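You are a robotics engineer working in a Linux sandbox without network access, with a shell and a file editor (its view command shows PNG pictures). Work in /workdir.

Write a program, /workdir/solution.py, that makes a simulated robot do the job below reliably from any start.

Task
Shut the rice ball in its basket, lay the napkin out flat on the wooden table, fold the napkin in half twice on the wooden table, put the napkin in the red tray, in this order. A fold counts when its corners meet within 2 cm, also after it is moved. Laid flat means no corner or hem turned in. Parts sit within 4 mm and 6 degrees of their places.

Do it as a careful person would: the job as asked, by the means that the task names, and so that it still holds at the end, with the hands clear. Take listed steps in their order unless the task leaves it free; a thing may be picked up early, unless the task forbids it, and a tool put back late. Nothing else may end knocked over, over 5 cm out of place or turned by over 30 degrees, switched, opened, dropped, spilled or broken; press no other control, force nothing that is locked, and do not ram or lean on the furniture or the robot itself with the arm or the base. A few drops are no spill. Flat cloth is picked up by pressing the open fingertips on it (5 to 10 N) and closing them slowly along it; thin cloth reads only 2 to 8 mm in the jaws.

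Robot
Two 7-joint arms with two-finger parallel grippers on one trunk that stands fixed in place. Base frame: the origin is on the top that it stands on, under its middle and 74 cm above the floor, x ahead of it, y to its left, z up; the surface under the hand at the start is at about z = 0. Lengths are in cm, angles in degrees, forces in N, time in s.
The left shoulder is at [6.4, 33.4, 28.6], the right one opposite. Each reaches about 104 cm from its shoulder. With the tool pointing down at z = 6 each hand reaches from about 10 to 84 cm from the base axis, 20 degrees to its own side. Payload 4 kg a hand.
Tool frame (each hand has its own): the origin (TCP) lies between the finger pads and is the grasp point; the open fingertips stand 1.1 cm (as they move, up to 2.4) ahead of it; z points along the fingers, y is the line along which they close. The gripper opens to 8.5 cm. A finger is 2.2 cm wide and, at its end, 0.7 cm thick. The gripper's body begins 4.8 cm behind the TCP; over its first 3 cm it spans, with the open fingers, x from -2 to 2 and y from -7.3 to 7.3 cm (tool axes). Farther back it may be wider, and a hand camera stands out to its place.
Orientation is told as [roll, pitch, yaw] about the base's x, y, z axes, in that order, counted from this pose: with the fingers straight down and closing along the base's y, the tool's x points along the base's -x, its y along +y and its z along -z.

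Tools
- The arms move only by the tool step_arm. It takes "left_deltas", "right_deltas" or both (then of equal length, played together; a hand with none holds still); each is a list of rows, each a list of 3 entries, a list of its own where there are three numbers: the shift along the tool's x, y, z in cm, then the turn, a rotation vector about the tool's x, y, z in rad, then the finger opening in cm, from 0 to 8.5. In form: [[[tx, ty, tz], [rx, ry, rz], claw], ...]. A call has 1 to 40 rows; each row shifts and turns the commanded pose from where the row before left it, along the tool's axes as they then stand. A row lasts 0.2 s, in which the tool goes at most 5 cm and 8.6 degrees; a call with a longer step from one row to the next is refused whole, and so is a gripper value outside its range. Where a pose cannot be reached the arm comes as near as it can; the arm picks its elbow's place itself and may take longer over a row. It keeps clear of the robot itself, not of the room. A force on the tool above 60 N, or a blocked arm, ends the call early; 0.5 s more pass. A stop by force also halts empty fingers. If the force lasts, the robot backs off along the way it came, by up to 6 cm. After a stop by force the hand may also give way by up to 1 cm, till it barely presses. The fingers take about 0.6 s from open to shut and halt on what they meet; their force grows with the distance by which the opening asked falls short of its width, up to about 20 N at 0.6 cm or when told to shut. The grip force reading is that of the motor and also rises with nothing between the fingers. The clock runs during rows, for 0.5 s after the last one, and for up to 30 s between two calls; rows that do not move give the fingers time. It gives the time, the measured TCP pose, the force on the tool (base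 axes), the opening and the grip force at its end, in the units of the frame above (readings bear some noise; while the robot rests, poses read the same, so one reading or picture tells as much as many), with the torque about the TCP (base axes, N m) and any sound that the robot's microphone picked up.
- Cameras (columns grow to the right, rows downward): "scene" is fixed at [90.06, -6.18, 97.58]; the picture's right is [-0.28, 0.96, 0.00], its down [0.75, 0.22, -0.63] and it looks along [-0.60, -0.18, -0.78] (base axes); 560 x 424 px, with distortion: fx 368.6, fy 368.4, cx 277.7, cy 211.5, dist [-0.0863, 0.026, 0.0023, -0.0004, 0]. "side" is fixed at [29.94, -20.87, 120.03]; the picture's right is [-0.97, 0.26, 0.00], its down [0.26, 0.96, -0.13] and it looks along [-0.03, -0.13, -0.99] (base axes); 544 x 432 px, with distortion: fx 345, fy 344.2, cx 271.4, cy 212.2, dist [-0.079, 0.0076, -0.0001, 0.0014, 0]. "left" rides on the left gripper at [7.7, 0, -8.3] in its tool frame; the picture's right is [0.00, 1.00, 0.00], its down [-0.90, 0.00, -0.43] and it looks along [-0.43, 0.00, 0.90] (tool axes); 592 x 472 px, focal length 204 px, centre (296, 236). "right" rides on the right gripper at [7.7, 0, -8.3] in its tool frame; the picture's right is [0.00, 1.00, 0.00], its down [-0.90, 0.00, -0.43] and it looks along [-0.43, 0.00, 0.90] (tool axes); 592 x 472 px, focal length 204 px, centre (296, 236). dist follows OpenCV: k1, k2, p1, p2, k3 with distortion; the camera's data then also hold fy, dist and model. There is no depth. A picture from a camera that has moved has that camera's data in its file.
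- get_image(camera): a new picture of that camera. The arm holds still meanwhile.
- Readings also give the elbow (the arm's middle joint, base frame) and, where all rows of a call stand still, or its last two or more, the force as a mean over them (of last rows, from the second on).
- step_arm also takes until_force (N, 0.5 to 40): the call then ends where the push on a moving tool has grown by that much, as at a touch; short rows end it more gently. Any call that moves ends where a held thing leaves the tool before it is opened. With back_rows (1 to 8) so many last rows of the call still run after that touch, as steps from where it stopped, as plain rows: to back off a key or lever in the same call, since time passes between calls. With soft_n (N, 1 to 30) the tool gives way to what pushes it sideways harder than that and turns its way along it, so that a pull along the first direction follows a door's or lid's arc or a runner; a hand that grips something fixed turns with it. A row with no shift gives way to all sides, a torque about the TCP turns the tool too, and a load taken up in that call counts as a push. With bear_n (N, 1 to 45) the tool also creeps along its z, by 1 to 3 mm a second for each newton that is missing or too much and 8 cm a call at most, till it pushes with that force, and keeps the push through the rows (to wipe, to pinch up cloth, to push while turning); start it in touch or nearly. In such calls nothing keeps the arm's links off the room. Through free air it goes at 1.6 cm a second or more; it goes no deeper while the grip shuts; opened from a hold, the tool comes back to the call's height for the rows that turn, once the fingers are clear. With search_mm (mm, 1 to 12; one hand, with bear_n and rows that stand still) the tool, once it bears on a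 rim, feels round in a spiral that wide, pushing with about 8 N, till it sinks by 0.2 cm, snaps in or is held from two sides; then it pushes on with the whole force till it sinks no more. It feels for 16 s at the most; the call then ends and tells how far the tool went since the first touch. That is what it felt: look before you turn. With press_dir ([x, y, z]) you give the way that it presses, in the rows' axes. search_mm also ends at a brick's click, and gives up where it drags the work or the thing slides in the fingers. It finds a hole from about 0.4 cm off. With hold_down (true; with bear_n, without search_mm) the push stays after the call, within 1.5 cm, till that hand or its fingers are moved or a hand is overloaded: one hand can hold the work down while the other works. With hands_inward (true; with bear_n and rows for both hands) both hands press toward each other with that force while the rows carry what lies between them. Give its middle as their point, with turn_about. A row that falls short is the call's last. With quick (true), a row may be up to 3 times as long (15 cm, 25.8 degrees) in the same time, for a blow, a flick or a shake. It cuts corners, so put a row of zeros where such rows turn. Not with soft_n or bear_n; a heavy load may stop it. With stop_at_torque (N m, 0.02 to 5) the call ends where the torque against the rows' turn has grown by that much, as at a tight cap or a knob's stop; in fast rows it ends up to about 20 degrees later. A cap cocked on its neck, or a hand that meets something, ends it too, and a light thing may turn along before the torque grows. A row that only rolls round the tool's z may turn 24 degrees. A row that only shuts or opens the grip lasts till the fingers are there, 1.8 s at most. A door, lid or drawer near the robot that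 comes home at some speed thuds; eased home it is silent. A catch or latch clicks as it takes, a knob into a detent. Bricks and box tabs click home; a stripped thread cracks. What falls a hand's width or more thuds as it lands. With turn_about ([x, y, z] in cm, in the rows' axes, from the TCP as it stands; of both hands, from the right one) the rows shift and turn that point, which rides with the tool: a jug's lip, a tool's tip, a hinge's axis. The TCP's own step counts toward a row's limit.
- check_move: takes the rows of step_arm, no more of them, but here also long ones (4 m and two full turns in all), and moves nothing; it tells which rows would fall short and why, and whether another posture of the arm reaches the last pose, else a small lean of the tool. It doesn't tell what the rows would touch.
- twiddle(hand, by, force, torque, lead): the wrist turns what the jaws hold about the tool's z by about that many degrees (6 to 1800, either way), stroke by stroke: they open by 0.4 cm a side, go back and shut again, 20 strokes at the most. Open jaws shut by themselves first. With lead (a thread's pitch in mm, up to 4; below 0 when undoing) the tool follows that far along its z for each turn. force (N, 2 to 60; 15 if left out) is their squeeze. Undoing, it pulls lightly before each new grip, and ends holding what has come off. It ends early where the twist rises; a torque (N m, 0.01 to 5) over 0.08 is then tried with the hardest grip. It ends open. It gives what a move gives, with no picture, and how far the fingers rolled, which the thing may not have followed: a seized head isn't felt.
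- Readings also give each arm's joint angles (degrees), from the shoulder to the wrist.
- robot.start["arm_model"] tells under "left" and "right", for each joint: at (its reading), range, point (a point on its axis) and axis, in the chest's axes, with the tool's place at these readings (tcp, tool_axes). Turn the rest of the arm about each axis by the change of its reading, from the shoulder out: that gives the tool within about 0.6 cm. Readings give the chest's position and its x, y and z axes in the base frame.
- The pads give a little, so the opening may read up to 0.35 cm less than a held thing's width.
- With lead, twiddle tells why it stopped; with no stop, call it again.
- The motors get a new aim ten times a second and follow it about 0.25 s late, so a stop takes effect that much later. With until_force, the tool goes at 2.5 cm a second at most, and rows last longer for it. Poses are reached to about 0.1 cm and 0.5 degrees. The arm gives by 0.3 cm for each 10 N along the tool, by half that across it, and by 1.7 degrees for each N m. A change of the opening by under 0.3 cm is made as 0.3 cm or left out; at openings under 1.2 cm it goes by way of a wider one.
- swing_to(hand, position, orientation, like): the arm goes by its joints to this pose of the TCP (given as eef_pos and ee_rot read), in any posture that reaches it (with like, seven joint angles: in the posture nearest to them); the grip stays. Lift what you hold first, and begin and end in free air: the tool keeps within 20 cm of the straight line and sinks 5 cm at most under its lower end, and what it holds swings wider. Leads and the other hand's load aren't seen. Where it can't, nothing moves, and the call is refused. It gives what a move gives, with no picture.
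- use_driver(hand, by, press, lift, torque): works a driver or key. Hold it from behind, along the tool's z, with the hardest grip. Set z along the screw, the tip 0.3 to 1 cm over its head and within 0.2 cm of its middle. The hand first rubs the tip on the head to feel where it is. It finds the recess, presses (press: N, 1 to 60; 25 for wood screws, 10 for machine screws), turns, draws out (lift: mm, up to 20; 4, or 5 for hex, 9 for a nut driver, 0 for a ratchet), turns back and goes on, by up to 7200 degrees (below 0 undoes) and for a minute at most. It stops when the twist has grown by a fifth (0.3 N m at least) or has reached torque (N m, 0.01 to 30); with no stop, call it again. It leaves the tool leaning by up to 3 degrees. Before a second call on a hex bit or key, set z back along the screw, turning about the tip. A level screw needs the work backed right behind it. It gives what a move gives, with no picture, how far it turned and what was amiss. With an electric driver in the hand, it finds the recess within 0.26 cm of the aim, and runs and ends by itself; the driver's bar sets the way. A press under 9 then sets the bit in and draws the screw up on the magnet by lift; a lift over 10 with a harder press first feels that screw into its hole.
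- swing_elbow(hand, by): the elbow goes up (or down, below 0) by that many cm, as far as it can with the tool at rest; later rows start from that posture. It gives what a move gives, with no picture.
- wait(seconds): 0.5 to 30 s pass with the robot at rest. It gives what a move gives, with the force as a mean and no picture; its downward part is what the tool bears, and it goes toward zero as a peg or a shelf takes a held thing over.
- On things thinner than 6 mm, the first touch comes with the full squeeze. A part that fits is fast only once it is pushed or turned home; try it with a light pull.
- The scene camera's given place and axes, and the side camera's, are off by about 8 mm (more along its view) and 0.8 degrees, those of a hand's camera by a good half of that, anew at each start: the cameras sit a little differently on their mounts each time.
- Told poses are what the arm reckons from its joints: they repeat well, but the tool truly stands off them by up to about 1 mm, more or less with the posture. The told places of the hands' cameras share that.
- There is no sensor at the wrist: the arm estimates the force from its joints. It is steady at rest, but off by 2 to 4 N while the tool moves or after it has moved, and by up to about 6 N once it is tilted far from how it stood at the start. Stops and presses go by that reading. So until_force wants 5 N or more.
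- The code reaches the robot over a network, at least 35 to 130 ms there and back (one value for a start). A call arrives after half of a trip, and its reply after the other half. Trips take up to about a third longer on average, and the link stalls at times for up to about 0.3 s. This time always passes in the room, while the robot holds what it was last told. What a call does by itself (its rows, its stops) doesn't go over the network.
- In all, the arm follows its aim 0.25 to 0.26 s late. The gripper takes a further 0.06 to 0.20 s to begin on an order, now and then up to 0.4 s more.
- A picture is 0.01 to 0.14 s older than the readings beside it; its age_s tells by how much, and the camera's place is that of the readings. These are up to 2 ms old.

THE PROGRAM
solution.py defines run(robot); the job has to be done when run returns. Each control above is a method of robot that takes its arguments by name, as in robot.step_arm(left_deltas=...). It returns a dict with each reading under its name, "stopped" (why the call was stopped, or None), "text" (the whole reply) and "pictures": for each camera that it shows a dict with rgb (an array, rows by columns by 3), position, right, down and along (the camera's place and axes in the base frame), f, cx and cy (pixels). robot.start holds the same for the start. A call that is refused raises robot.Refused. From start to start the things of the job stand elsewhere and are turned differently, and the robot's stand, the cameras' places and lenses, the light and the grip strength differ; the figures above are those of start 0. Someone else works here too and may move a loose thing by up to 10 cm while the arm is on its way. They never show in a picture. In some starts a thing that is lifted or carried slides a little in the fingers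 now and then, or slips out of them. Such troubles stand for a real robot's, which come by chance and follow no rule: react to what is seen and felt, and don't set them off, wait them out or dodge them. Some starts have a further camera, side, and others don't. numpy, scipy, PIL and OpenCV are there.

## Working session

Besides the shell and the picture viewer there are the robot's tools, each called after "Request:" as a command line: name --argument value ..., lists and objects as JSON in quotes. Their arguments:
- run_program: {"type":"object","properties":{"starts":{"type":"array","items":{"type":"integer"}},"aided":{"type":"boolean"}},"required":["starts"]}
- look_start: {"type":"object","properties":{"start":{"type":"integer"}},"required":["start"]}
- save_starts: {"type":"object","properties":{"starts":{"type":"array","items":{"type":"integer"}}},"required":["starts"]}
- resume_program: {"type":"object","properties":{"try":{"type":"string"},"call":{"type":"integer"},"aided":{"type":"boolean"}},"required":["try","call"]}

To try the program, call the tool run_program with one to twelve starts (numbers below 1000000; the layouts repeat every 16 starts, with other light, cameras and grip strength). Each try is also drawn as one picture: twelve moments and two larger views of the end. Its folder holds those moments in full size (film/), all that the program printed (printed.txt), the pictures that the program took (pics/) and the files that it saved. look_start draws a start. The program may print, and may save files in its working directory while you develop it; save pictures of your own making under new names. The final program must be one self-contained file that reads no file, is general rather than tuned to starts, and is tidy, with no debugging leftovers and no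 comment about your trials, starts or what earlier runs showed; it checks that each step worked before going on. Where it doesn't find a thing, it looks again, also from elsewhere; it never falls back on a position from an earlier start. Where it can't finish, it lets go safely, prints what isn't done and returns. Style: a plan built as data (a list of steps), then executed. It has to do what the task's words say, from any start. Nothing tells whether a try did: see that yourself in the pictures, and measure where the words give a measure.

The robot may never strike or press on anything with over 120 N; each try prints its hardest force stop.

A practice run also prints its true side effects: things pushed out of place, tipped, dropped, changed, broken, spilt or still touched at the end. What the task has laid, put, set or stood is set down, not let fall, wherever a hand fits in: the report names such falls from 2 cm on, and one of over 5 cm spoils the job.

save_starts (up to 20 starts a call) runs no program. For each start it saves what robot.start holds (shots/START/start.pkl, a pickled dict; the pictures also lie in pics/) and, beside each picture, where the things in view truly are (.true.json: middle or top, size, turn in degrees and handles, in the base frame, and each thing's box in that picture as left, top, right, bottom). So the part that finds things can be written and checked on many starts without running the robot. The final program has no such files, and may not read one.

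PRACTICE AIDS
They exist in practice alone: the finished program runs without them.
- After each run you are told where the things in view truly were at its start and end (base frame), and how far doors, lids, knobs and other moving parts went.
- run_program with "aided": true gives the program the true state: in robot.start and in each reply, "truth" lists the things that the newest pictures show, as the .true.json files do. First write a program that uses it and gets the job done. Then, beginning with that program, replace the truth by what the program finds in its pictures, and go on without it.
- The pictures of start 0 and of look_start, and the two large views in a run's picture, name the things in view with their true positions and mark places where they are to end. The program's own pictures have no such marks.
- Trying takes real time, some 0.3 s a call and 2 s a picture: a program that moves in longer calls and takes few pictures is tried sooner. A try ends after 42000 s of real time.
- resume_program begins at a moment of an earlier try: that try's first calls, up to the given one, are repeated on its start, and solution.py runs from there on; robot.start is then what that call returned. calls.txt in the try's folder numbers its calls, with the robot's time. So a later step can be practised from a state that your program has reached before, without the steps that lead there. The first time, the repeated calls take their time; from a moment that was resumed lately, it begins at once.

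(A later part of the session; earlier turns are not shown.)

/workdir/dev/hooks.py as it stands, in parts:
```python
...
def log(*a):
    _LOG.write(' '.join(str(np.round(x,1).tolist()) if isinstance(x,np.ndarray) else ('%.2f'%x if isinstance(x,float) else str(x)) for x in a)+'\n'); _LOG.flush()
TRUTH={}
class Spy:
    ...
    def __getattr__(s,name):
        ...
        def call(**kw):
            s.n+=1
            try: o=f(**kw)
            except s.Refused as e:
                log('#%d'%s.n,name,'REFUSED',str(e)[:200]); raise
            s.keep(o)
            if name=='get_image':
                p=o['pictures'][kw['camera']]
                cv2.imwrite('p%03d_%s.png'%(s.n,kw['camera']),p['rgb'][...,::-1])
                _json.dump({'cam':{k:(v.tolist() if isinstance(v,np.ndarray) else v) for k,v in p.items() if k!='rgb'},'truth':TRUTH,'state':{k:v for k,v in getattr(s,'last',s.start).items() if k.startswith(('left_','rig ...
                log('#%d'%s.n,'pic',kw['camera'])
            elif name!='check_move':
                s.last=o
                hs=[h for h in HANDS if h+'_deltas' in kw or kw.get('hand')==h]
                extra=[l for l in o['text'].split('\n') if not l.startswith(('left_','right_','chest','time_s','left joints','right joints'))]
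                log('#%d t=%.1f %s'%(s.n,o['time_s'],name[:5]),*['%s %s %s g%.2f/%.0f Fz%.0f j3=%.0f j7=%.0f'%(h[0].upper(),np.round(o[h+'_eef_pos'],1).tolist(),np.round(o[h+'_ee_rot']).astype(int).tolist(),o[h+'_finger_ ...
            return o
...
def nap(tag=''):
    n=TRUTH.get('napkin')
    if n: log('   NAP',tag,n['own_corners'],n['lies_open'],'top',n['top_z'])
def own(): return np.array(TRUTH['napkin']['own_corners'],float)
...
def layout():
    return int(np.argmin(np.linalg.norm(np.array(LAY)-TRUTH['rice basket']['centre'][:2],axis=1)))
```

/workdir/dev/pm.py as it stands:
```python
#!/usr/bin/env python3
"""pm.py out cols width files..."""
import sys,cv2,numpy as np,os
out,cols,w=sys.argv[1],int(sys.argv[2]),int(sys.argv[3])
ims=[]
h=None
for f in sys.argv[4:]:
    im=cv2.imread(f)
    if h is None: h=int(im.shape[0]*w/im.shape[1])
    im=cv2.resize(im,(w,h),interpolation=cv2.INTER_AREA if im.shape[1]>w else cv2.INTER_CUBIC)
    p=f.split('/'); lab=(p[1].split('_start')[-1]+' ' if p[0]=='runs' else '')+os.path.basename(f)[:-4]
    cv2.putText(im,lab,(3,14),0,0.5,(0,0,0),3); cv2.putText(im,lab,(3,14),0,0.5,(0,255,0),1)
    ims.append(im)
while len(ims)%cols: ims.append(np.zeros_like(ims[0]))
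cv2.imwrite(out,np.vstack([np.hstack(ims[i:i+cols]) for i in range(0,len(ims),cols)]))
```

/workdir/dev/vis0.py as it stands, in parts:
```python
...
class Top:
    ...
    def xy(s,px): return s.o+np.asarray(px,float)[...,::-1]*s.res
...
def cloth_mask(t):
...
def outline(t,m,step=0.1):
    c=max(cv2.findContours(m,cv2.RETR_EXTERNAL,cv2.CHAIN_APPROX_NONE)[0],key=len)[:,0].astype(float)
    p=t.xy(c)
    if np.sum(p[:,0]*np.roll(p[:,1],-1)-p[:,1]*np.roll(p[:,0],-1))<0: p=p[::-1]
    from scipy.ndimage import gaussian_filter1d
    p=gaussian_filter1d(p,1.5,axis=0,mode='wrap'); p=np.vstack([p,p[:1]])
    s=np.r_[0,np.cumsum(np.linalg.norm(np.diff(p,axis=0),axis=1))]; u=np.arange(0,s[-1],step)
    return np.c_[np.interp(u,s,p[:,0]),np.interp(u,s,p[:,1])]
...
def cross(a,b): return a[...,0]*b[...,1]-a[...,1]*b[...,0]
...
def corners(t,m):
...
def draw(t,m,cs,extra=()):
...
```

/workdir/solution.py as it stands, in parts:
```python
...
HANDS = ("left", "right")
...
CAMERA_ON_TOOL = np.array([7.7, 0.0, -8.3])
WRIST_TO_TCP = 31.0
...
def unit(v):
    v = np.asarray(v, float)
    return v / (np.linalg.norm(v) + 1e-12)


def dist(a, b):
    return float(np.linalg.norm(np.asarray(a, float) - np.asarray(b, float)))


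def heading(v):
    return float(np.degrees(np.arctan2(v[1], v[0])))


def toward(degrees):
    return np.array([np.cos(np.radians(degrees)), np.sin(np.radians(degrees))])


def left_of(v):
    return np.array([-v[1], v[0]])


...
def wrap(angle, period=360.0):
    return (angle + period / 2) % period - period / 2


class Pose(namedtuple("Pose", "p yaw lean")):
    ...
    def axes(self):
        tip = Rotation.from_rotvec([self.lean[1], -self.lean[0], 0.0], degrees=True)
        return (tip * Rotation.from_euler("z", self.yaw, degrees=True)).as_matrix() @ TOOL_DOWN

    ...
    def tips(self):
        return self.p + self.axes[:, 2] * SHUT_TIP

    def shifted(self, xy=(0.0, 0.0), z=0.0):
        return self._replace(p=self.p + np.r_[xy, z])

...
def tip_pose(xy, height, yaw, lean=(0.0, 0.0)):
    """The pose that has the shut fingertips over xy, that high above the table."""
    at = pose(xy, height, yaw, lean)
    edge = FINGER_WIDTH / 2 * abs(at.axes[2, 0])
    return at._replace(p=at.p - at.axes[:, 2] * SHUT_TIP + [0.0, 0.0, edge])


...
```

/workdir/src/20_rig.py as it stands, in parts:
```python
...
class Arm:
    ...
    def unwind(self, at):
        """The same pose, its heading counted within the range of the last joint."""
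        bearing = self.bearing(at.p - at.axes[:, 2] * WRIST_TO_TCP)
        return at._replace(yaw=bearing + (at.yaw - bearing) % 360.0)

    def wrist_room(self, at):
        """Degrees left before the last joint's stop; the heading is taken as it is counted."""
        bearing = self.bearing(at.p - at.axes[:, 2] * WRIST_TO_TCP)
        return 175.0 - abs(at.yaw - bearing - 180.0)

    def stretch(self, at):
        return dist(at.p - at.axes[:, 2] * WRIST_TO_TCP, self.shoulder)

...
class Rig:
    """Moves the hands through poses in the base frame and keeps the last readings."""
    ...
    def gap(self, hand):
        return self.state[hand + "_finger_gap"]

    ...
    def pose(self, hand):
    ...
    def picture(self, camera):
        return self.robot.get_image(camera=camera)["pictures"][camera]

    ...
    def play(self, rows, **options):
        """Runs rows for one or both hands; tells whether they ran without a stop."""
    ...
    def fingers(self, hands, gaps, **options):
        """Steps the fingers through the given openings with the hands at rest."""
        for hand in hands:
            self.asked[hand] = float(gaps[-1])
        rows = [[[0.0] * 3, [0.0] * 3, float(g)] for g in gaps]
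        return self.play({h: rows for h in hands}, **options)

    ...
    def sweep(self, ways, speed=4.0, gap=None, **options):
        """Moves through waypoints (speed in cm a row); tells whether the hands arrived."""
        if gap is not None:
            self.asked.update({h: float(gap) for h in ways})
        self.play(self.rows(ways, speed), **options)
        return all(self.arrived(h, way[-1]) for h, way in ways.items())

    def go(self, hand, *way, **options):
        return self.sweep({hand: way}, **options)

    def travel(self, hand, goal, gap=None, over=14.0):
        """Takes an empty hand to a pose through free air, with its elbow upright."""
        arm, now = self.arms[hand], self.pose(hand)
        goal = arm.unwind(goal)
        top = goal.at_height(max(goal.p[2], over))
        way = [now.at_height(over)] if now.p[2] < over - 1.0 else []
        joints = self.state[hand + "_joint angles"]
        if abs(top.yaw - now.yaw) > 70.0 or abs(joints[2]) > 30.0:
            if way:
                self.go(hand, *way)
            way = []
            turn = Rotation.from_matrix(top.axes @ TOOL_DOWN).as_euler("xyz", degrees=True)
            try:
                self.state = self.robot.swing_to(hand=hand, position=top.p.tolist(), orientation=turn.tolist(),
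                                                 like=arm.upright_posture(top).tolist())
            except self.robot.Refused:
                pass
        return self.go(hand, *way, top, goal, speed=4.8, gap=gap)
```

```bash
cd /workdir
python3 - <<'E'
s=open('src/20_rig.py').read()
s=s.replace('''    def travel(self, hand''','''    def elbow_sag(self, hand):
        """How far the elbow stands off the upright plane through shoulder and wrist."""
        arm, now = self.arms[hand], self.pose(hand)
        out = unit((now.p - now.axes[:, 2] * WRIST_TO_TCP)[:2] - arm.base)
        return abs(cross(out, np.array(self.state[hand + "_elbow"][:2]) - arm.base))

    def raise_elbow(self, hand):
        if self.elbow_sag(hand) > 9.0:
            self.state = self.robot.swing_elbow(hand=hand, by=20.0)

    def travel(self, hand''')
s=s.replace('''        joints = self.state[hand + "_joint angles"]
        if abs(top.yaw - now.yaw) > 70.0 or abs(joints[2]) > 30.0:''','''        if abs(top.yaw - now.yaw) > 100.0 or self.elbow_sag(hand) > 12.0:''')
open('src/20_rig.py','w').write(s)
h=open('dev/hooks.py').read()
h=h.replace("Fz%.0f j3=%.0f j7=%.0f'","F%s el%s j7=%.0f'").replace("o[h+'_force'][2],o[h+'_joint angles'][2],","np.round(o[h+'_force']).astype(int).tolist(),np.round(o[h+'_elbow']).astype(int).tolist(),").replace("' '.join(str(np.round(x,1).tolist())","' '.join(str(np.round(x,1).tolist())").replace("for x in a)+'\\n')","for x in a).replace(', ',',')+'\\n')")
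open('dev/hooks.py','w').write(h)
E
cat > dev/k0.py <<'E'
def save(name,im): cv2.imwrite(name+'.png',im)
def reach_lean(rig,h,xy,yaw):
    """least lean about the closing line that lets the hand get down at xy"""
    for t in (0,4,-4,8,-8,12,-12,16,-16,20,-20,25,-25,30,-30):
        if rig.arms[h].stretch(tip_pose(xy,0,yaw,toward(yaw)*t))>25.5: break
    return toward(yaw)*t
def branch(rig,h,xy,yaw,turn=0,end=None,prefer=None):
    """the heading yaw or yaw+180 that leaves the wrist room for the turn to come"""
    arm=rig.arms[h]; best=None
    for y in (yaw,yaw+180):
        a=arm.unwind(pose(xy,5,y)); b=pose(xy if end is None else end,5,a.yaw+turn)
        room=min(arm.wrist_room(a),arm.wrist_room(b))
        sc=min(room,30)+0.02*room+(10*float(-toward(b.yaw)@prefer) if prefer is not None else 0)
        if best is None or sc>best[0]: best=(sc,a.yaw)
    return best[1]
def look(rig,h,xy,height,yaw):
    at=pose(xy,height,yaw,-8*toward(yaw)); at=at._replace(p=at.p-at.axes@CAMERA_ON_TOOL)
    rig.travel(h,at); return rig.picture(h)
def survey(pic,centre,half,name):
    t=Top(pic,centre,half); m=cloth_mask(t); cs=corners(t,m); oc=own()
    save(name,draw(t,m,cs,oc)); nap(name)
    return t,m,cs,oc
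def nearest(cs,p): return min(cs,key=lambda c:np.linalg.norm(c['tip']-p[:2]))
def pinch(rig,T,g0=5,F=7,step=0.5,drift=None):
    """T: {hand:(xy,yaw)}; drift: {hand: level shift of the hand per cm of closing}"""
    P={h:tip_pose(xy,0.5,yaw,reach_lean(rig,h,xy,yaw)) for h,(xy,yaw) in T.items()}
    for h,p in P.items(): rig.travel(h,p.shifted(z=5),gap=g0,over=10)
    rig.sweep({h:[p] for h,p in P.items()},3)
    rig.fingers(T,[g0]*4,bear_n=F)
    gaps=list(np.arange(g0-step,1.2,-step))+[0,0]
    if drift:
        rows={h:[] for h in T}; g=g0
        for gn in gaps:
            for h in T:
                d=(P[h].axes.T@np.r_[drift[h]*(g-gn),0]).tolist()
                rows[h]+= [[d,[0,0,0],float(gn)],[[0,0,0],[0,0,0],float(gn)]]
            g=gn
        ok=rig.play(rows,bear_n=F); rig.asked.update({h:0. for h in T})
    else: ok=rig.fingers(T,gaps,bear_n=F)
    if not ok: rig.fingers(T,[0,0],bear_n=F)
    log('   PINCH',[rig.gap(h) for h in T]); nap('pinched')
    return all(rig.gap(h)>0.08 for h in T)
def shift_tray(rig):
    tr=TRUTH['red tray']; c=np.array(tr['centre'][:2]); a=wrap(tr['yaw'],90)
    p=c-toward(a+90)*12.3; edge=TRUTH['wooden table']['top'][1]+69.5
    rig.travel('left',pose(p,8,a+180),gap=4); rig.go('left',pose(p,3.4,a+180),speed=2)
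    rig.fingers(['left'],[0,0])
    rig.go('left',pose([min(c[0],36),edge-28],3.4,180),speed=3)
    rig.fingers(['left'],[4]); rig.go('left',rig.pose('left').shifted(z=10)); log('   TRAY',TRUTH['red tray']['centre'],TRUTH['red tray']['yaw'])
PARK={'left':pose([36,24],24,135),'right':pose([36,-40],26,180)}
def lay(rig,xs,zs,yc,span,yaws,end_lean=None):
    ways={}
    for h,s in (('left',1),('right',-1)):
        y=yc+s*span/2; le=reach_lean(rig,h,[xs[-1],y],yaws[h])
        ways[h]=[tip_pose([x,y],z,yaws[h],le*(i/(len(xs)-1))**2) for i,(x,z) in enumerate(zip(xs,zs))]
    return ways
def carry(rig,span,x,yc,z):
    """lifts both hands and brings them side by side, turning the grips with the line between them"""
    L,R=rig.pose('left'),rig.pose('right'); a0=heading(R.tips-L.tips); turn=wrap(-90-a0); mid=(L.tips+R.tips)[:2]/2
    ways={'left':[],'right':[]}
    for fr,zz in ((0,0.3),(0.25,0.7),(0.6,1),(1,1)):
        mm=mid+(np.array([x,yc])-mid)*fr; d=toward(a0+turn*fr)*span/2
        ways['left'].append(tip_pose(mm-d,z*zz,L.yaw+turn*fr,L.lean*(1-fr))); ways['right'].append(tip_pose(mm+d,z*zz,R.yaw+turn*fr,R.lean*(1-fr)))
    rig.sweep(ways,3.5); nap('hung')
    for h in HANDS: rig.raise_elbow(h)
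    return {'left':L.yaw+turn,'right':R.yaw+turn}
def release(rig,hands,gaps=(2,4,5)):
    rig.fingers(hands,list(gaps)); rig.sweep({h:[rig.pose(h).shifted(z=10)] for h in hands},3)
def lay_out(rig,span,way,yc,front,inset=3.2):
    if way<0:
        yaws=carry(rig,span,front+6,yc,31); xe=front-4-31+inset
        rig.sweep(lay(rig,[front+6,front+4,front-3,xe+8,xe],[20,12,7,3,0.8],yc,span,yaws),3)
    else:
        yaws=carry(rig,span,16,yc,31); xe=front-3-inset
        rig.sweep(lay(rig,[19,28,xe-6,xe],[27,17,4,0.8],yc,span,yaws),3)
    nap('laid'); release(rig,HANDS)
def overview(rig,name,yc):
    rig.travel('left',PARK['left'])
    return survey(look(rig,'right',[35,yc],40,180),[35,yc],25,name)
def flatten(rig,L):
    T=TRUTH; front=T['wooden table']['top'][0]+39; yc=-7.
    t,m,cs,oc=survey(look(rig,'right',np.array(T['napkin']['centre'][:2])+[-2,3],34,90),T['napkin']['centre'],22,'s0')
    c=nearest(cs,oc[3]); e,f=(c['v'],c['u']) if abs(c['v'][0])>abs(c['u'][0]) else (c['u'],c['v'])
    q=c['tip']+e*8+f*2.0; yaw=branch(rig,'right',q,heading(e))
    for k in range(2):
        if pinch(rig,{'right':(q,yaw)},step=0.5 if L%2 else 0.9): break
        rig.fingers(['right'],[5])
    rig.go('right',pose(q,20,yaw),pose(q+[5,5],50,yaw),pose([28,-50],52,(yaw+180)/2),pose([34,-25],50,180),pose([30,10],45,180),speed=4.5); nap('hang1')
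    rig.raise_elbow('right')
    rig.go('right',pose([32,-12],28,180),pose([34,-28],14,180),pose([35,-36],8,180),speed=3); nap('drag1')
    t,m,cs,oc=survey(look(rig,'left',[33,0],30,135),[33,-8],20,'s1')
    R=rig.pose('right'); p=outline(t,m); d=unit(t.xy(np.argwhere(m).mean(0)[::-1])-R.p[:2])
    tip=p[np.argmax(np.linalg.norm(p-R.p[:2],axis=1))]; near=p[np.linalg.norm(p-tip,axis=1)<6]; d=unit(near.mean(0)-tip)
    a=tip+d*4.5; yl=branch(rig,'left',a,heading(d),-50,[20,9],np.array([0,1]))
    if not pinch(rig,{'left':(a,yl)},step=0.5 if L%2 else 0.9): return False
    span=dist(rig.pose('left').tips,R.tips); log('span',span)
    yaws=carry(rig,span,18,yc,30)
    rig.sweep(lay(rig,[21,30,44,50],[26,16,4,1.5],yc,span,yaws),3); nap('triangle')
    release(rig,['right'])
    t,m,cs,oc=survey(look(rig,'right',[33,-16],34,180),[35,yc],25,'s2')
    Lp=rig.pose('left').tips[:2]
    cs=[c for c in cs if 18<dist(c['tip'],Lp)<36 and c['tip'][0]<40]
    c=max(cs,key=lambda c:c['score']); log('D',c['score'],c['tip'])
    d=unit(c['u']+c['v']); p=c['tip']+d*4.5; turn=wrap(-90-heading(p-Lp))
    yr=branch(rig,'right',p,heading(d),turn,[23,-20],np.array([0,-1]))
    if not pinch(rig,{'right':(p,yr)},step=0.5 if L%2 else 0.9): return False
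    lay_out(rig,min(dist(p,Lp)-1.0,24),-1,yc,front)
    for k in range(3):
        t,m,cs,oc=overview(rig,'s3_%d'%k,yc)
        sides=[dist(oc[i],oc[i-1]) for i in range(4)]; log('sides',np.array(sides),[(round(c['score'],2),c['kind']) for c in cs[:5]])
        if T['napkin']['lies_open']>0.93 and min(sides)>29.5: return True
        if k==2: return False
        good=[c for c in cs if c['score']>0.6]
        pairs=[(a,b) for a in good for b in good if a is not b and 26<dist(a['tip'],b['tip'])<34 and abs(wrap(heading(b['tip']-a['tip'])+90))<50]
        if not pairs: return False
        a,b=max(pairs,key=lambda ab:min(ab[0]['score'],ab[1]['score']))
        e=unit(b['tip']-a['tip']); n=left_of(e); way=-1 if n@(a['u']+a['v'])>0 else 1; n=n*-way
        pa=a['tip']+e*2+n*2.6; pb=b['tip']-e*2+n*2.6
        G={'left':(pa,branch(rig,'left',pa,heading(e),0,[45,5],np.array([0,1]))),'right':(pb,branch(rig,'right',pb,heading(e),0,[25,-20],np.array([0,-1])))}
        if not pinch(rig,G): return False
        lay_out(rig,dist(pa,pb)-0.3,way,yc,front,2.6)
E
cat > dev/e6.py <<'E'
def fold(rig,grips,n,r,lean,zend,shift=None,gaps=(1.5,3,4)):
    """grips are held; carry them 2r along n over an arch"""
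    ways={}
    for h in grips:
        P=rig.pose(h); s=P.tips[:2]; way=[]
        for fr,z in ((0.04,0.16),(0.25,0.58),(0.5,0.85),(0.75,0.6),(1,0)):
            way.append(tip_pose(s+n*2*r*fr+(shift[h]*min(1,fr*4) if shift else 0),max(z*r,zend if fr>0.5 else 0),P.yaw,P.lean*(1-fr)-n*lean*fr))
        ways[h]=way
    rig.sweep(ways,2.5); nap('placed'); rig.picture('scene')
    rig.fingers(grips,list(gaps)); nap('opened')
    rig.sweep({h:[rig.pose(h).shifted(n*3,2),rig.pose(h).shifted(n*4,12)._replace(lean=np.zeros(2))] for h in grips},3)
def run(robot):
    robot=Spy(robot); rig=Rig(robot); L=layout()
    shift_tray(rig); rig.travel('left',PARK['left'])
    ok=flatten(rig,L); log('FLAT',ok,robot.n)
    if ok:
        oc=own()[:,:2]; o=np.argsort(oc[:,0]); rear=sorted(o[:2],key=lambda i:-oc[i,1]); frt=sorted(o[2:],key=lambda i:-oc[i,1])
        e=unit(oc[rear[1]]-oc[rear[0]]); n=left_of(e); depth=np.mean([(oc[f]-oc[r])@n for f,r in zip(frt,rear)])
        kind=['P','H','Pd','D'][L%4]; lean=[35,0][(L//4)%2]; log('VARIANT',kind,lean)
        a,b,cl={'P':(2,2.4,n),'Pd':(2,2.4,n),'H':(2.6,1.5,e),'D':(3.2,3.2,None)}[kind]
        G={}; drift={}
        for h,i,s in (('left',rear[0],1),('right',rear[1],-1)):
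            p=oc[i]+e*s*a+n*b; c=cl if cl is not None else unit(e*s-n)
            G[h]=(p,branch(rig,h,p,heading(c)+90,0,p+n*28,np.array([0,s])))
            drift[h]={'P':n*0,'Pd':n*0.5,'H':e*s*0.5,'D':e*s*0.35}[kind]
        if pinch(rig,G,drift=None if kind=='P' else drift):
            for h in HANDS: rig.picture(h)
            s=np.mean([rig.pose(h).tips[:2] for h in HANDS],0); tgt=own()[frt,:2].mean(0)
            r=((tgt-s)@n-{'P':3.5,'Pd':3.5,'H':1.5,'D':3.2}[kind])/2
            fold(rig,HANDS,n,r,lean,1.2)
            t,m,cs,oc=overview(rig,'f1',-7)
            log('FOLD1',[np.r_[(oc[r_]-oc[f])[:2]@n,(oc[r_]-oc[f])[:2]@e].round(1).tolist() for r_,f in zip(rear,frt)])
    log('real',_time.time()-robot.t0)
E
cat src/10* src/20* dev/vis0.py dev/hooks.py dev/k0.py dev/e6.py > solution.py; python3 -c "exec(open('solution.py').read())"; rm -f log.txt
```

```text
(no output)
```

Request:
run_program --starts '[0,1,3,5,6,7,8,10,12,13,14,15]' --aided true

```text
start 0: the program ran to its end; ended at 107 s after 41 calls; force stops 0; side effects: rice tray was pushed out of place; picture: runs/007_start0/film.png
truly, at the start (base frame, cm): rice basket middle [42.8, -52.2, 4.0], turned 108.0 degrees; sticky rice ball middle [53.8, -67.6, 2.8], turned 100.0 degrees; woven lid middle [36.8, -77.9, 3.7], turned -43.0 degrees; napkin middle [16.2, -72.6, 1.8], its own corners [[19.8, -67.7, 0.1], [25.5, -76.9, 1.8], [16.2, -82.4, 0.1], [0.8, -65.4, 0.2]], 35% lying open; wooden table top [16.5, -22.5, 0.0], turned -90.0 degrees; rice tray top [35.7, 5.5, 0.4], turned 95.0 degrees; rice board middle [45.1, -74.0, 0.5], turned 78.0 degrees; red tray middle [35.7, 5.5, 1.0], turned 95.0 degrees
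truly, at the end (base frame, cm): rice basket middle [42.8, -52.2, 4.0], turned 108.0 degrees; sticky rice ball middle [53.8, -67.6, 2.8], turned 100.0 degrees; woven lid middle [36.8, -77.9, 3.7], turned -43.0 degrees; napkin middle [38.6, -6.6, 0.2], its own corners [[54.1, -5.8, 0.4], [22.1, 4.0, 0.2], [20.4, -21.4, 0.1], [55.6, -22.5, 0.1]], 73% lying open; wooden table top [16.5, -22.5, 0.0], turned -90.0 degrees; rice tray top [35.8, 31.3, 0.4], turned 90.0 degrees; red tray middle [35.8, 31.3, 1.0], turned 90.0 degrees

start 1: the program ran to its end; ended at 104 s after 40 calls; force stops 0; side effects: rice tray was pushed out of place; picture: runs/007_start1/film.png
truly, at the start (base frame, cm): rice basket middle [45.5, -45.8, 4.0], turned -148.0 degrees; sticky rice ball middle [55.3, -66.9, 2.2], turned -6.0 degrees; woven lid middle [43.1, -77.4, 3.6], turned -57.0 degrees; napkin middle [18.8, -71.6, 1.8], its own corners [[21.5, -67.8, 0.1], [28.6, -72.0, 2.2], [21.7, -83.9, 0.1], [6.1, -66.1, 0.1]], 37% lying open; wooden table top [16.5, -17.5, 0.0], turned -90.0 degrees; rice tray top [38.3, 9.1, 0.4], turned 78.0 degrees; red tray middle [38.3, 9.1, 1.0], turned 78.0 degrees; rice board middle [47.2, -65.7, 0.5], turned 82.0 degrees
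truly, at the end (base frame, cm): rice basket middle [45.5, -45.8, 4.0], turned -148.0 degrees; sticky rice ball middle [55.3, -66.9, 2.2], turned -6.0 degrees; woven lid middle [43.1, -77.4, 3.6], turned -57.0 degrees; napkin middle [33.7, -11.6, 0.7], its own corners [[23.8, -22.6, 0.9], [21.6, 7.9, 1.5], [22.7, -20.5, 2.9], [54.7, -19.7, 0.1]], 44% lying open; wooden table top [16.5, -17.5, 0.0], turned -90.0 degrees; rice tray top [35.8, 36.3, 0.4], turned 90.0 degrees; red tray middle [35.8, 36.3, 1.0], turned 90.0 degrees

start 3: the program ran to its end; ended at 118 s after 43 calls; force stops 0; side effects: rice tray was pushed out of place; picture: runs/007_start3/film.png
truly, at the start (base frame, cm): rice basket middle [45.6, -49.8, 4.0], turned -93.0 degrees; sticky rice ball middle [44.6, -64.0, 3.2], turned -109.0 degrees; woven lid middle [38.7, -77.8, 3.9], turned 124.0 degrees; napkin middle [20.2, -77.7, 1.7], its own corners [[24.9, -76.5, 0.1], [29.3, -81.7, 1.8], [21.9, -93.3, 0.1], [5.9, -72.1, 0.1]], 34% lying open; wooden table top [16.5, -22.5, 0.0], turned -90.0 degrees; rice tray top [35.6, 5.2, 0.4], turned 79.0 degrees; rice board middle [41.5, -69.5, 0.5], turned 90.0 degrees; red tray middle [35.6, 5.2, 1.0], turned 79.0 degrees
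truly, at the end (base frame, cm): rice basket middle [45.6, -49.8, 4.0], turned -93.0 degrees; sticky rice ball middle [44.6, -64.0, 3.2], turned -109.0 degrees; woven lid middle [38.7, -77.8, 3.9], turned 124.0 degrees; napkin middle [32.6, -11.3, 0.6], its own corners [[22.9, -21.8, 0.1], [21.9, 9.1, 0.1], [18.9, -20.3, 0.7], [53.3, -16.0, 0.1]], 44% lying open; wooden table top [16.5, -22.5, 0.0], turned -90.0 degrees; rice tray top [35.5, 31.3, 0.4], turned 90.0 degrees; red tray middle [35.5, 31.3, 1.0], turned 90.0 degrees

start 5: the program ran to its end; ended at 66 s after 23 calls; force stops 0; side effects: rice tray was pushed out of place; napkin is still touched; picture: runs/007_start5/film.png
truly, at the start (base frame, cm): rice basket middle [50.1, -52.0, 4.0], turned 79.0 degrees; sticky rice ball middle [44.7, -42.6, 2.2], turned 94.0 degrees; woven lid middle [44.7, -75.7, 4.0], turned -74.0 degrees; napkin middle [19.9, -77.2, 1.8], its own corners [[23.6, -72.8, 0.1], [30.3, -80.8, 1.0], [21.9, -85.2, 0.1], [5.3, -68.8, 0.1]], 34% lying open; wooden table top [16.5, -22.5, 0.0], turned -90.0 degrees; rice tray top [33.1, 2.4, 0.4], turned 67.0 degrees; red tray middle [33.1, 2.4, 1.0], turned 67.0 degrees; rice board middle [43.1, -69.9, 0.5], turned 85.0 degrees
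truly, at the end (base frame, cm): rice basket middle [50.1, -52.0, 4.0], turned 79.0 degrees; sticky rice ball middle [44.7, -42.6, 2.2], turned 94.0 degrees; woven lid middle [44.7, -75.7, 4.0], turned -74.0 degrees; napkin middle [35.9, -19.7, 1.6], its own corners [[28.7, -17.0, 0.5], [36.6, -0.5, 0.1], [25.9, -6.7, 0.5], [32.0, -31.9, 4.9]], 42% lying open; wooden table top [16.5, -22.5, 0.0], turned -90.0 degrees; rice tray top [33.0, 31.3, 0.4], turned 90.0 degrees; rice board middle [43.1, -69.9, 0.5], turned 85.0 degrees; red tray middle [33.0, 31.3, 1.0], turned 90.0 degrees

start 6: the program ran to its end; ended at 125 s after 42 calls; force stops 0; side effects: rice tray was pushed out of place; picture: runs/007_start6/film.png
truly, at the start (base frame, cm): rice basket middle [46.8, -57.5, 4.0], turned 9.0 degrees; sticky rice ball middle [45.7, -91.1, 2.7], turned 2.0 degrees; woven lid middle [34.7, -87.6, 3.5], turned 172.0 degrees; napkin middle [17.7, -86.9, 1.8], its own corners [[21.8, -85.5, 0.1], [27.7, -91.3, 1.3], [16.7, -94.3, 0.1], [7.3, -73.9, 0.1]], 34% lying open; wooden table top [16.5, -27.5, 0.0], turned -90.0 degrees; rice tray top [37.0, -2.8, 0.4], turned 107.0 degrees; red tray middle [37.0, -2.8, 1.0], turned 107.0 degrees
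truly, at the end (base frame, cm): rice basket middle [46.8, -57.5, 4.0], turned 9.0 degrees; sticky rice ball middle [45.7, -91.1, 2.7], turned 2.0 degrees; woven lid middle [34.7, -87.6, 3.5], turned 172.0 degrees; napkin middle [39.0, -6.1, 0.2], its own corners [[55.4, 11.7, 0.1], [20.3, 8.7, 0.1], [23.4, -23.0, 2.1], [56.0, -17.8, 0.1]], 85% lying open; wooden table top [16.5, -27.5, 0.0], turned -90.0 degrees; rice tray top [35.9, 26.2, 0.4], turned 90.0 degrees; red tray middle [35.9, 26.2, 1.0], turned 90.0 degrees

start 7: the program ran to its end; ended at 114 s after 41 calls; force stops 0; side effects: rice tray was pushed out of place; picture: runs/007_start7/film.png
truly, at the start (base frame, cm): rice basket middle [46.9, -50.3, 4.0], turned -159.0 degrees; sticky rice ball middle [43.5, -64.8, 3.2], turned -84.0 degrees; woven lid middle [37.5, -82.7, 3.6], turned 156.0 degrees; napkin middle [11.8, -75.6, 1.5], its own corners [[15.7, -74.7, 0.1], [19.6, -83.1, 0.9], [7.6, -87.1, 0.1], [5.1, -62.4, 0.1]], 31% lying open; wooden table top [16.5, -22.5, 0.0], turned -90.0 degrees; rice tray top [33.0, 5.8, 0.4], turned 71.0 degrees; rice board middle [44.2, -73.2, 0.5], turned 76.0 degrees; red tray middle [33.0, 5.8, 1.0], turned 71.0 degrees
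truly, at the end (base frame, cm): rice basket middle [46.9, -50.3, 4.0], turned -159.0 degrees; sticky rice ball middle [43.5, -64.8, 3.2], turned -84.0 degrees; woven lid middle [37.5, -82.7, 3.6], turned 156.0 degrees; napkin middle [44.8, -20.3, 0.0], its own corners [[50.7, -4.5, 0.1], [22.5, -19.6, 0.1], [52.9, -31.7, 0.1], [60.5, -25.5, -10.6]], 52% lying open; wooden table top [16.5, -22.5, 0.0], turned -90.0 degrees; rice tray top [33.0, 31.4, 0.4], turned 90.0 degrees; red tray middle [33.0, 31.4, 1.0], turned 90.0 degrees

start 8: the program crashed; ended at 81 s after 30 calls; force stops 0; side effects: rice tray was pushed out of place; napkin is still touched; picture: runs/007_start8/film.png
truly, at the start (base frame, cm): rice basket middle [43.1, -49.0, 4.0], turned 123.0 degrees; sticky rice ball middle [48.7, -63.7, 3.2], turned 20.0 degrees; woven lid middle [40.3, -83.8, 3.6], turned 51.0 degrees; napkin middle [21.2, -77.9, 1.6], its own corners [[25.7, -77.8, 0.1], [26.7, -87.9, 1.8], [17.1, -89.8, 0.1], [12.7, -62.8, 0.3]], 36% lying open; wooden table top [16.5, -22.5, 0.0], turned -90.0 degrees; rice tray top [35.8, 3.7, 0.4], turned 58.0 degrees; red tray middle [35.8, 3.7, 1.0], turned 58.0 degrees; rice board middle [43.3, -70.4, 0.5], turned 82.0 degrees
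truly, at the end (base frame, cm): rice basket middle [43.1, -49.0, 4.0], turned 123.0 degrees; sticky rice ball middle [48.7, -63.7, 3.2], turned 20.0 degrees; woven lid middle [40.3, -83.8, 3.6], turned 51.0 degrees; napkin middle [48.9, -6.2, 1.3], its own corners [[44.4, -3.0, 1.2], [50.4, 10.7, 1.1], [47.5, 8.0, 0.7], [45.4, -15.6, 0.1]], 30% lying open; wooden table top [16.5, -22.5, 0.0], turned -90.0 degrees; rice tray top [35.7, 31.3, 0.4], turned 90.0 degrees; red tray middle [35.7, 31.3, 1.0], turned 90.0 degrees
Traceback (most recent call last):
  File "solution.py", line 524, in run
    ok=flatten(rig,L); log('FLAT',ok,robot.n)
  File "solution.py", line 491, in flatten
    c=max(cs,key=lambda c:c['score']); log('D',c['score'],c['tip'])
ValueError: max() iterable argument is empty

start 10: the program crashed; ended at 51 s after 18 calls; force stops 0; side effects: rice tray was pushed out of place; picture: runs/007_start10/film.png
truly, at the start (base frame, cm): rice basket middle [46.6, -53.7, 4.0], turned -172.0 degrees; sticky rice ball middle [38.7, -68.2, 2.3], turned -171.0 degrees; woven lid middle [38.1, -87.2, 3.6], turned -131.0 degrees; napkin middle [19.4, -83.9, 1.7], its own corners [[22.5, -81.3, 0.1], [30.0, -86.2, 1.6], [20.4, -93.1, 0.1], [5.0, -76.0, 0.1]], 32% lying open; wooden table top [16.5, -27.5, 0.0], turned -90.0 degrees; rice tray top [39.9, -0.4, 0.4], turned 92.0 degrees; red tray middle [39.9, -0.4, 1.0], turned 92.0 degrees
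truly, at the end (base frame, cm): rice basket middle [46.6, -53.7, 4.0], turned -172.0 degrees; sticky rice ball middle [38.7, -68.2, 2.3], turned -171.0 degrees; woven lid middle [38.1, -87.2, 3.6], turned -131.0 degrees; napkin middle [19.4, -83.8, 1.7], its own corners [[22.5, -81.3, 0.1], [30.0, -86.2, 1.6], [20.4, -93.1, 0.1], [5.1, -75.1, 0.1]], 33% lying open; wooden table top [16.5, -27.5, 0.0], turned -90.0 degrees; rice tray top [35.9, 26.3, 0.4], turned 90.0 degrees; red tray middle [35.9, 26.3, 1.0], turned 90.0 degrees; rice board middle [45.1, -75.5, 0.5], turned 78.0 degrees
Traceback (most recent call last):
  File "solution.py", line 524, in run
    ok=flatten(rig,L); log('FLAT',ok,robot.n)
  File "solution.py", line 479, in flatten
    t,m,cs,oc=survey(look(rig,'left',[33,0],30,135),[33,-8],20,'s1')
              ~~~~~~^^^^^^^^^^^^^^^^^^^^^^^^^^^^^^^^^^^^^^^^^^^^^^^^
  File "solution.py", line 408, in survey
    t=Top(pic,centre,half); m=cloth_mask(t); cs=corners(t,m); oc=own()
                                                ~~~~~~~^^^^^
  File "solution.py", line 323, in corners
    p=outline(t,m); n=len(p); out=[]
  File "solution.py", line 300, in outline
    c=max(cv2.findContours(m,cv2.RETR_EXTERNAL,cv2.CHAIN_APPROX_NONE)[0],key=len)[:,0].astype(float)
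      ~~~^^^^^^^^^^^^^^^^^^^^^^^^^^^^^^^^^^^^^^^^^^^^^^^^^^^^^^^^^^^^^^^^^^^^^^^^
ValueError: max() iterable argument is empty

start 12: the program ran to its end; ended at 123 s after 42 calls; force stops 0; side effects: rice tray was pushed out of place; picture: runs/007_start12/film.png
truly, at the start (base frame, cm): rice basket middle [50.1, -47.3, 4.0], turned -20.0 degrees; sticky rice ball middle [38.7, -60.2, 2.9], turned 66.0 degrees; woven lid middle [41.2, -76.9, 3.6], turned 2.0 degrees; napkin middle [16.5, -79.9, 1.7], its own corners [[21.2, -77.9, 0.1], [23.5, -87.3, 1.8], [14.1, -89.0, 0.1], [4.7, -68.6, 0.4]], 31% lying open; wooden table top [16.5, -22.5, 0.0], turned -90.0 degrees; rice tray top [38.4, 3.4, 0.4], turned 89.0 degrees; red tray middle [38.4, 3.4, 1.0], turned 89.0 degrees; rice board middle [46.2, -66.9, 0.5], turned 96.0 degrees
truly, at the end (base frame, cm): rice basket middle [50.1, -47.3, 4.0], turned -20.0 degrees; sticky rice ball middle [38.7, -60.2, 2.9], turned 66.0 degrees; woven lid middle [41.2, -76.9, 3.6], turned 2.0 degrees; napkin middle [33.1, -7.6, 0.7], its own corners [[23.8, -15.6, 0.1], [21.7, 4.7, 0.1], [21.4, 0.9, 0.7], [52.9, -11.3, 0.2]], 45% lying open; wooden table top [16.5, -22.5, 0.0], turned -90.0 degrees; rice tray top [36.1, 31.3, 0.4], turned 90.0 degrees; red tray middle [36.1, 31.3, 1.0], turned 90.0 degrees

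start 13: the program ran to its end; ended at 123 s after 42 calls; force stops 0; side effects: rice tray was pushed out of place; picture: runs/007_start13/film.png
truly, at the start (base frame, cm): rice basket middle [44.1, -49.5, 4.0], turned 44.0 degrees; sticky rice ball middle [35.6, -70.7, 2.2], turned 14.0 degrees; woven lid middle [48.5, -80.7, 3.7], turned -70.0 degrees; napkin middle [17.0, -73.2, 1.7], its own corners [[20.6, -71.5, 0.1], [27.1, -75.1, 1.2], [15.2, -84.8, 0.1], [4.3, -62.5, 0.1]], 33% lying open; wooden table top [16.5, -22.5, 0.0], turned -90.0 degrees; rice tray top [35.5, 1.9, 0.4], turned 100.0 degrees; red tray middle [35.5, 1.9, 1.0], turned 100.0 degrees; rice board middle [45.5, -70.0, 0.5], turned 90.0 degrees
truly, at the end (base frame, cm): rice basket middle [44.1, -49.5, 4.0], turned 44.0 degrees; sticky rice ball middle [35.6, -70.7, 2.2], turned 14.0 degrees; woven lid middle [48.5, -80.7, 3.7], turned -70.0 degrees; napkin middle [37.7, -6.2, 0.4], its own corners [[53.4, 11.5, 0.1], [21.4, 8.7, 0.8], [21.4, -22.4, 3.3], [53.8, -14.2, 0.1]], 79% lying open; wooden table top [16.5, -22.5, 0.0], turned -90.0 degrees; rice tray top [35.8, 31.3, 0.4], turned 90.0 degrees; red tray middle [35.8, 31.3, 1.0], turned 90.0 degrees

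start 14: the program ran to its end; ended at 61 s after 23 calls; force stops 0; side effects: rice tray was pushed out of place; napkin is still touched; picture: runs/007_start14/film.png
truly, at the start (base frame, cm): rice basket middle [44.6, -47.0, 4.0], turned -78.0 degrees; sticky rice ball middle [39.0, -59.2, 2.2], turned 13.0 degrees; woven lid middle [41.7, -77.0, 3.8], turned -23.0 degrees; napkin middle [15.9, -76.6, 1.7], its own corners [[21.6, -75.3, 0.9], [22.4, -84.8, 1.0], [11.9, -87.3, 0.1], [10.2, -61.2, 0.1]], 34% lying open; wooden table top [16.5, -22.5, 0.0], turned -90.0 degrees; rice tray top [36.5, 2.0, 0.4], turned 79.0 degrees; red tray middle [36.5, 2.0, 1.0], turned 79.0 degrees; rice board middle [47.3, -70.3, 0.5], turned 86.0 degrees
truly, at the end (base frame, cm): rice basket middle [44.6, -47.0, 4.0], turned -78.0 degrees; sticky rice ball middle [39.0, -59.2, 2.2], turned 13.0 degrees; woven lid middle [41.7, -77.0, 3.8], turned -23.0 degrees; napkin middle [33.5, -19.7, 1.7], its own corners [[26.9, -18.0, 1.9], [35.5, 0.8, 0.1], [24.4, -9.0, 0.1], [30.5, -32.0, 4.0]], 41% lying open; wooden table top [16.5, -22.5, 0.0], turned -90.0 degrees; rice tray top [35.9, 31.3, 0.4], turned 90.0 degrees; red tray middle [35.9, 31.3, 1.0], turned 90.0 degrees; rice board middle [47.3, -70.3, 0.5], turned 86.0 degrees

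start 15: the program ran to its end; ended at 113 s after 42 calls; force stops 0; side effects: rice tray was pushed out of place; picture: runs/007_start15/film.png
truly, at the start (base frame, cm): rice basket middle [50.4, -50.7, 4.0], turned 79.0 degrees; sticky rice ball middle [34.5, -63.5, 3.2], turned -32.0 degrees; woven lid middle [35.6, -81.6, 3.6], turned -128.0 degrees; napkin middle [12.5, -75.2, 1.7], its own corners [[17.6, -72.9, 0.1], [19.6, -83.6, 1.8], [6.5, -83.6, 0.1], [2.1, -63.6, 0.2]], 32% lying open; wooden table top [16.5, -22.5, 0.0], turned -90.0 degrees; rice tray top [38.1, 1.3, 0.4], turned 91.0 degrees; red tray middle [38.1, 1.3, 1.0], turned 91.0 degrees; rice board middle [41.1, -71.1, 0.5], turned 103.0 degrees
truly, at the end (base frame, cm): rice basket middle [50.4, -50.7, 4.0], turned 79.0 degrees; sticky rice ball middle [34.5, -63.5, 3.2], turned -32.0 degrees; woven lid middle [35.6, -81.6, 3.6], turned -128.0 degrees; napkin middle [36.7, -5.1, 0.3], its own corners [[51.4, 13.6, 0.1], [25.0, 8.1, 0.1], [20.9, -22.5, 2.0], [54.2, -21.3, 0.1]], 85% lying open; wooden table top [16.5, -22.5, 0.0], turned -90.0 degrees; rice tray top [36.1, 31.3, 0.4], turned 90.0 degrees; red tray middle [36.1, 31.3, 1.0], turned 90.0 degrees
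```

```bash
cd /workdir
grep -h real runs/007_*/log.txt | tr '\n' ' '; echo; for s in 0 1 3 5 6 7 8 10 12 13 14 15; do echo "== $s $(grep 'PINCH\|^span\|^D ' runs/007_start$s/log.txt | tr -s ' ' | tr '\n' ' ')"; grep '!!' runs/007_start$s/log.txt | sed 's/ [LR] .*!!/ !!/' | cut -c1-170; done
dev/pm.py v/a.png 6 320 $(for g in "0 1 3 6 7 12" "13 15 8 5 14 14"; do for k in s1 s2 s3_0; do for s in $g; do f=runs/007_start$s/$k.png; [ -f $f ] && echo $f || echo runs/007_start$s/s0.png; done; done; done)
```

```text
real 500.88 real 514.17 real 598.62 real 529.79 real 207.08 real 503.49 real 505.55 real 250.85 real 534.00 real 472.18 
== 0  PINCH [0.2]  PINCH [0.2] span 34.12 D 0.92 [27.5,-6.0]  PINCH [0.2] 
#25 t=72.3 swing !! right hand out of reach,approached as far as the arm can: row 1
== 1  PINCH [0.2]  PINCH [0.15] span 33.00 D 0.58 [27.8,-6.6]  PINCH [0.2] 
== 3  PINCH [0.19]  PINCH [0.16] span 36.39 D 0.51 [26.8,-6.5]  PINCH [0.24] 
#26 t=74.0 swing !! right hand out of reach,approached as far as the arm can: row 1
== 5  PINCH [0.19]  PINCH [0.0] 
== 6  PINCH [0.63]  PINCH [0.24] span 33.23 D 0.88 [23.8,-5.2]  PINCH [0.24] 
#16 t=50.9 swing !! right hand out of reach,approached as far as the arm can: row 1
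== 7  PINCH [0.59]  PINCH [0.74] span 34.16 D 0.89 [33.1,-4.6]  PINCH [0.16] 
#16 t=48.1 swing !! right hand out of reach,approached as far as the arm can: row 1
#24 t=68.7 step_ !! stopped in row 4 (left hand): the held thing left the tool; the commanded pose is now the measured one
== 8  PINCH [0.21]  PINCH [0.48] span 28.23 
#25 t=71.3 swing !! right hand out of reach,approached as far as the arm can: row 1
== 10  PINCH [0.8] 
#15 t=40.5 step_ !! stopped in row 3 (right hand): the held thing left the tool; the commanded pose is now the measured one
== 12  PINCH [0.27]  PINCH [0.24] span 31.74 D 0.32 [32.5,-11.4]  PINCH [0.24] 
#25 t=76.2 swing !! right hand out of reach,approached as far as the arm can: row 1
== 13  PINCH [0.39]  PINCH [0.16] span 27.77 D 0.95 [23.7,-8.1]  PINCH [0.16] 
#25 t=77.6 swing !! right hand out of reach,approached as far as the arm can: row 1
== 14  PINCH [0.2]  PINCH [0.0] 
== 15  PINCH [0.2]  PINCH [0.16] span 27.27 D 0.89 [24.4,-7.2]  PINCH [0.2] 
#25 t=69.2 swing !! right hand out of reach,approached as far as the arm can: row 1
```

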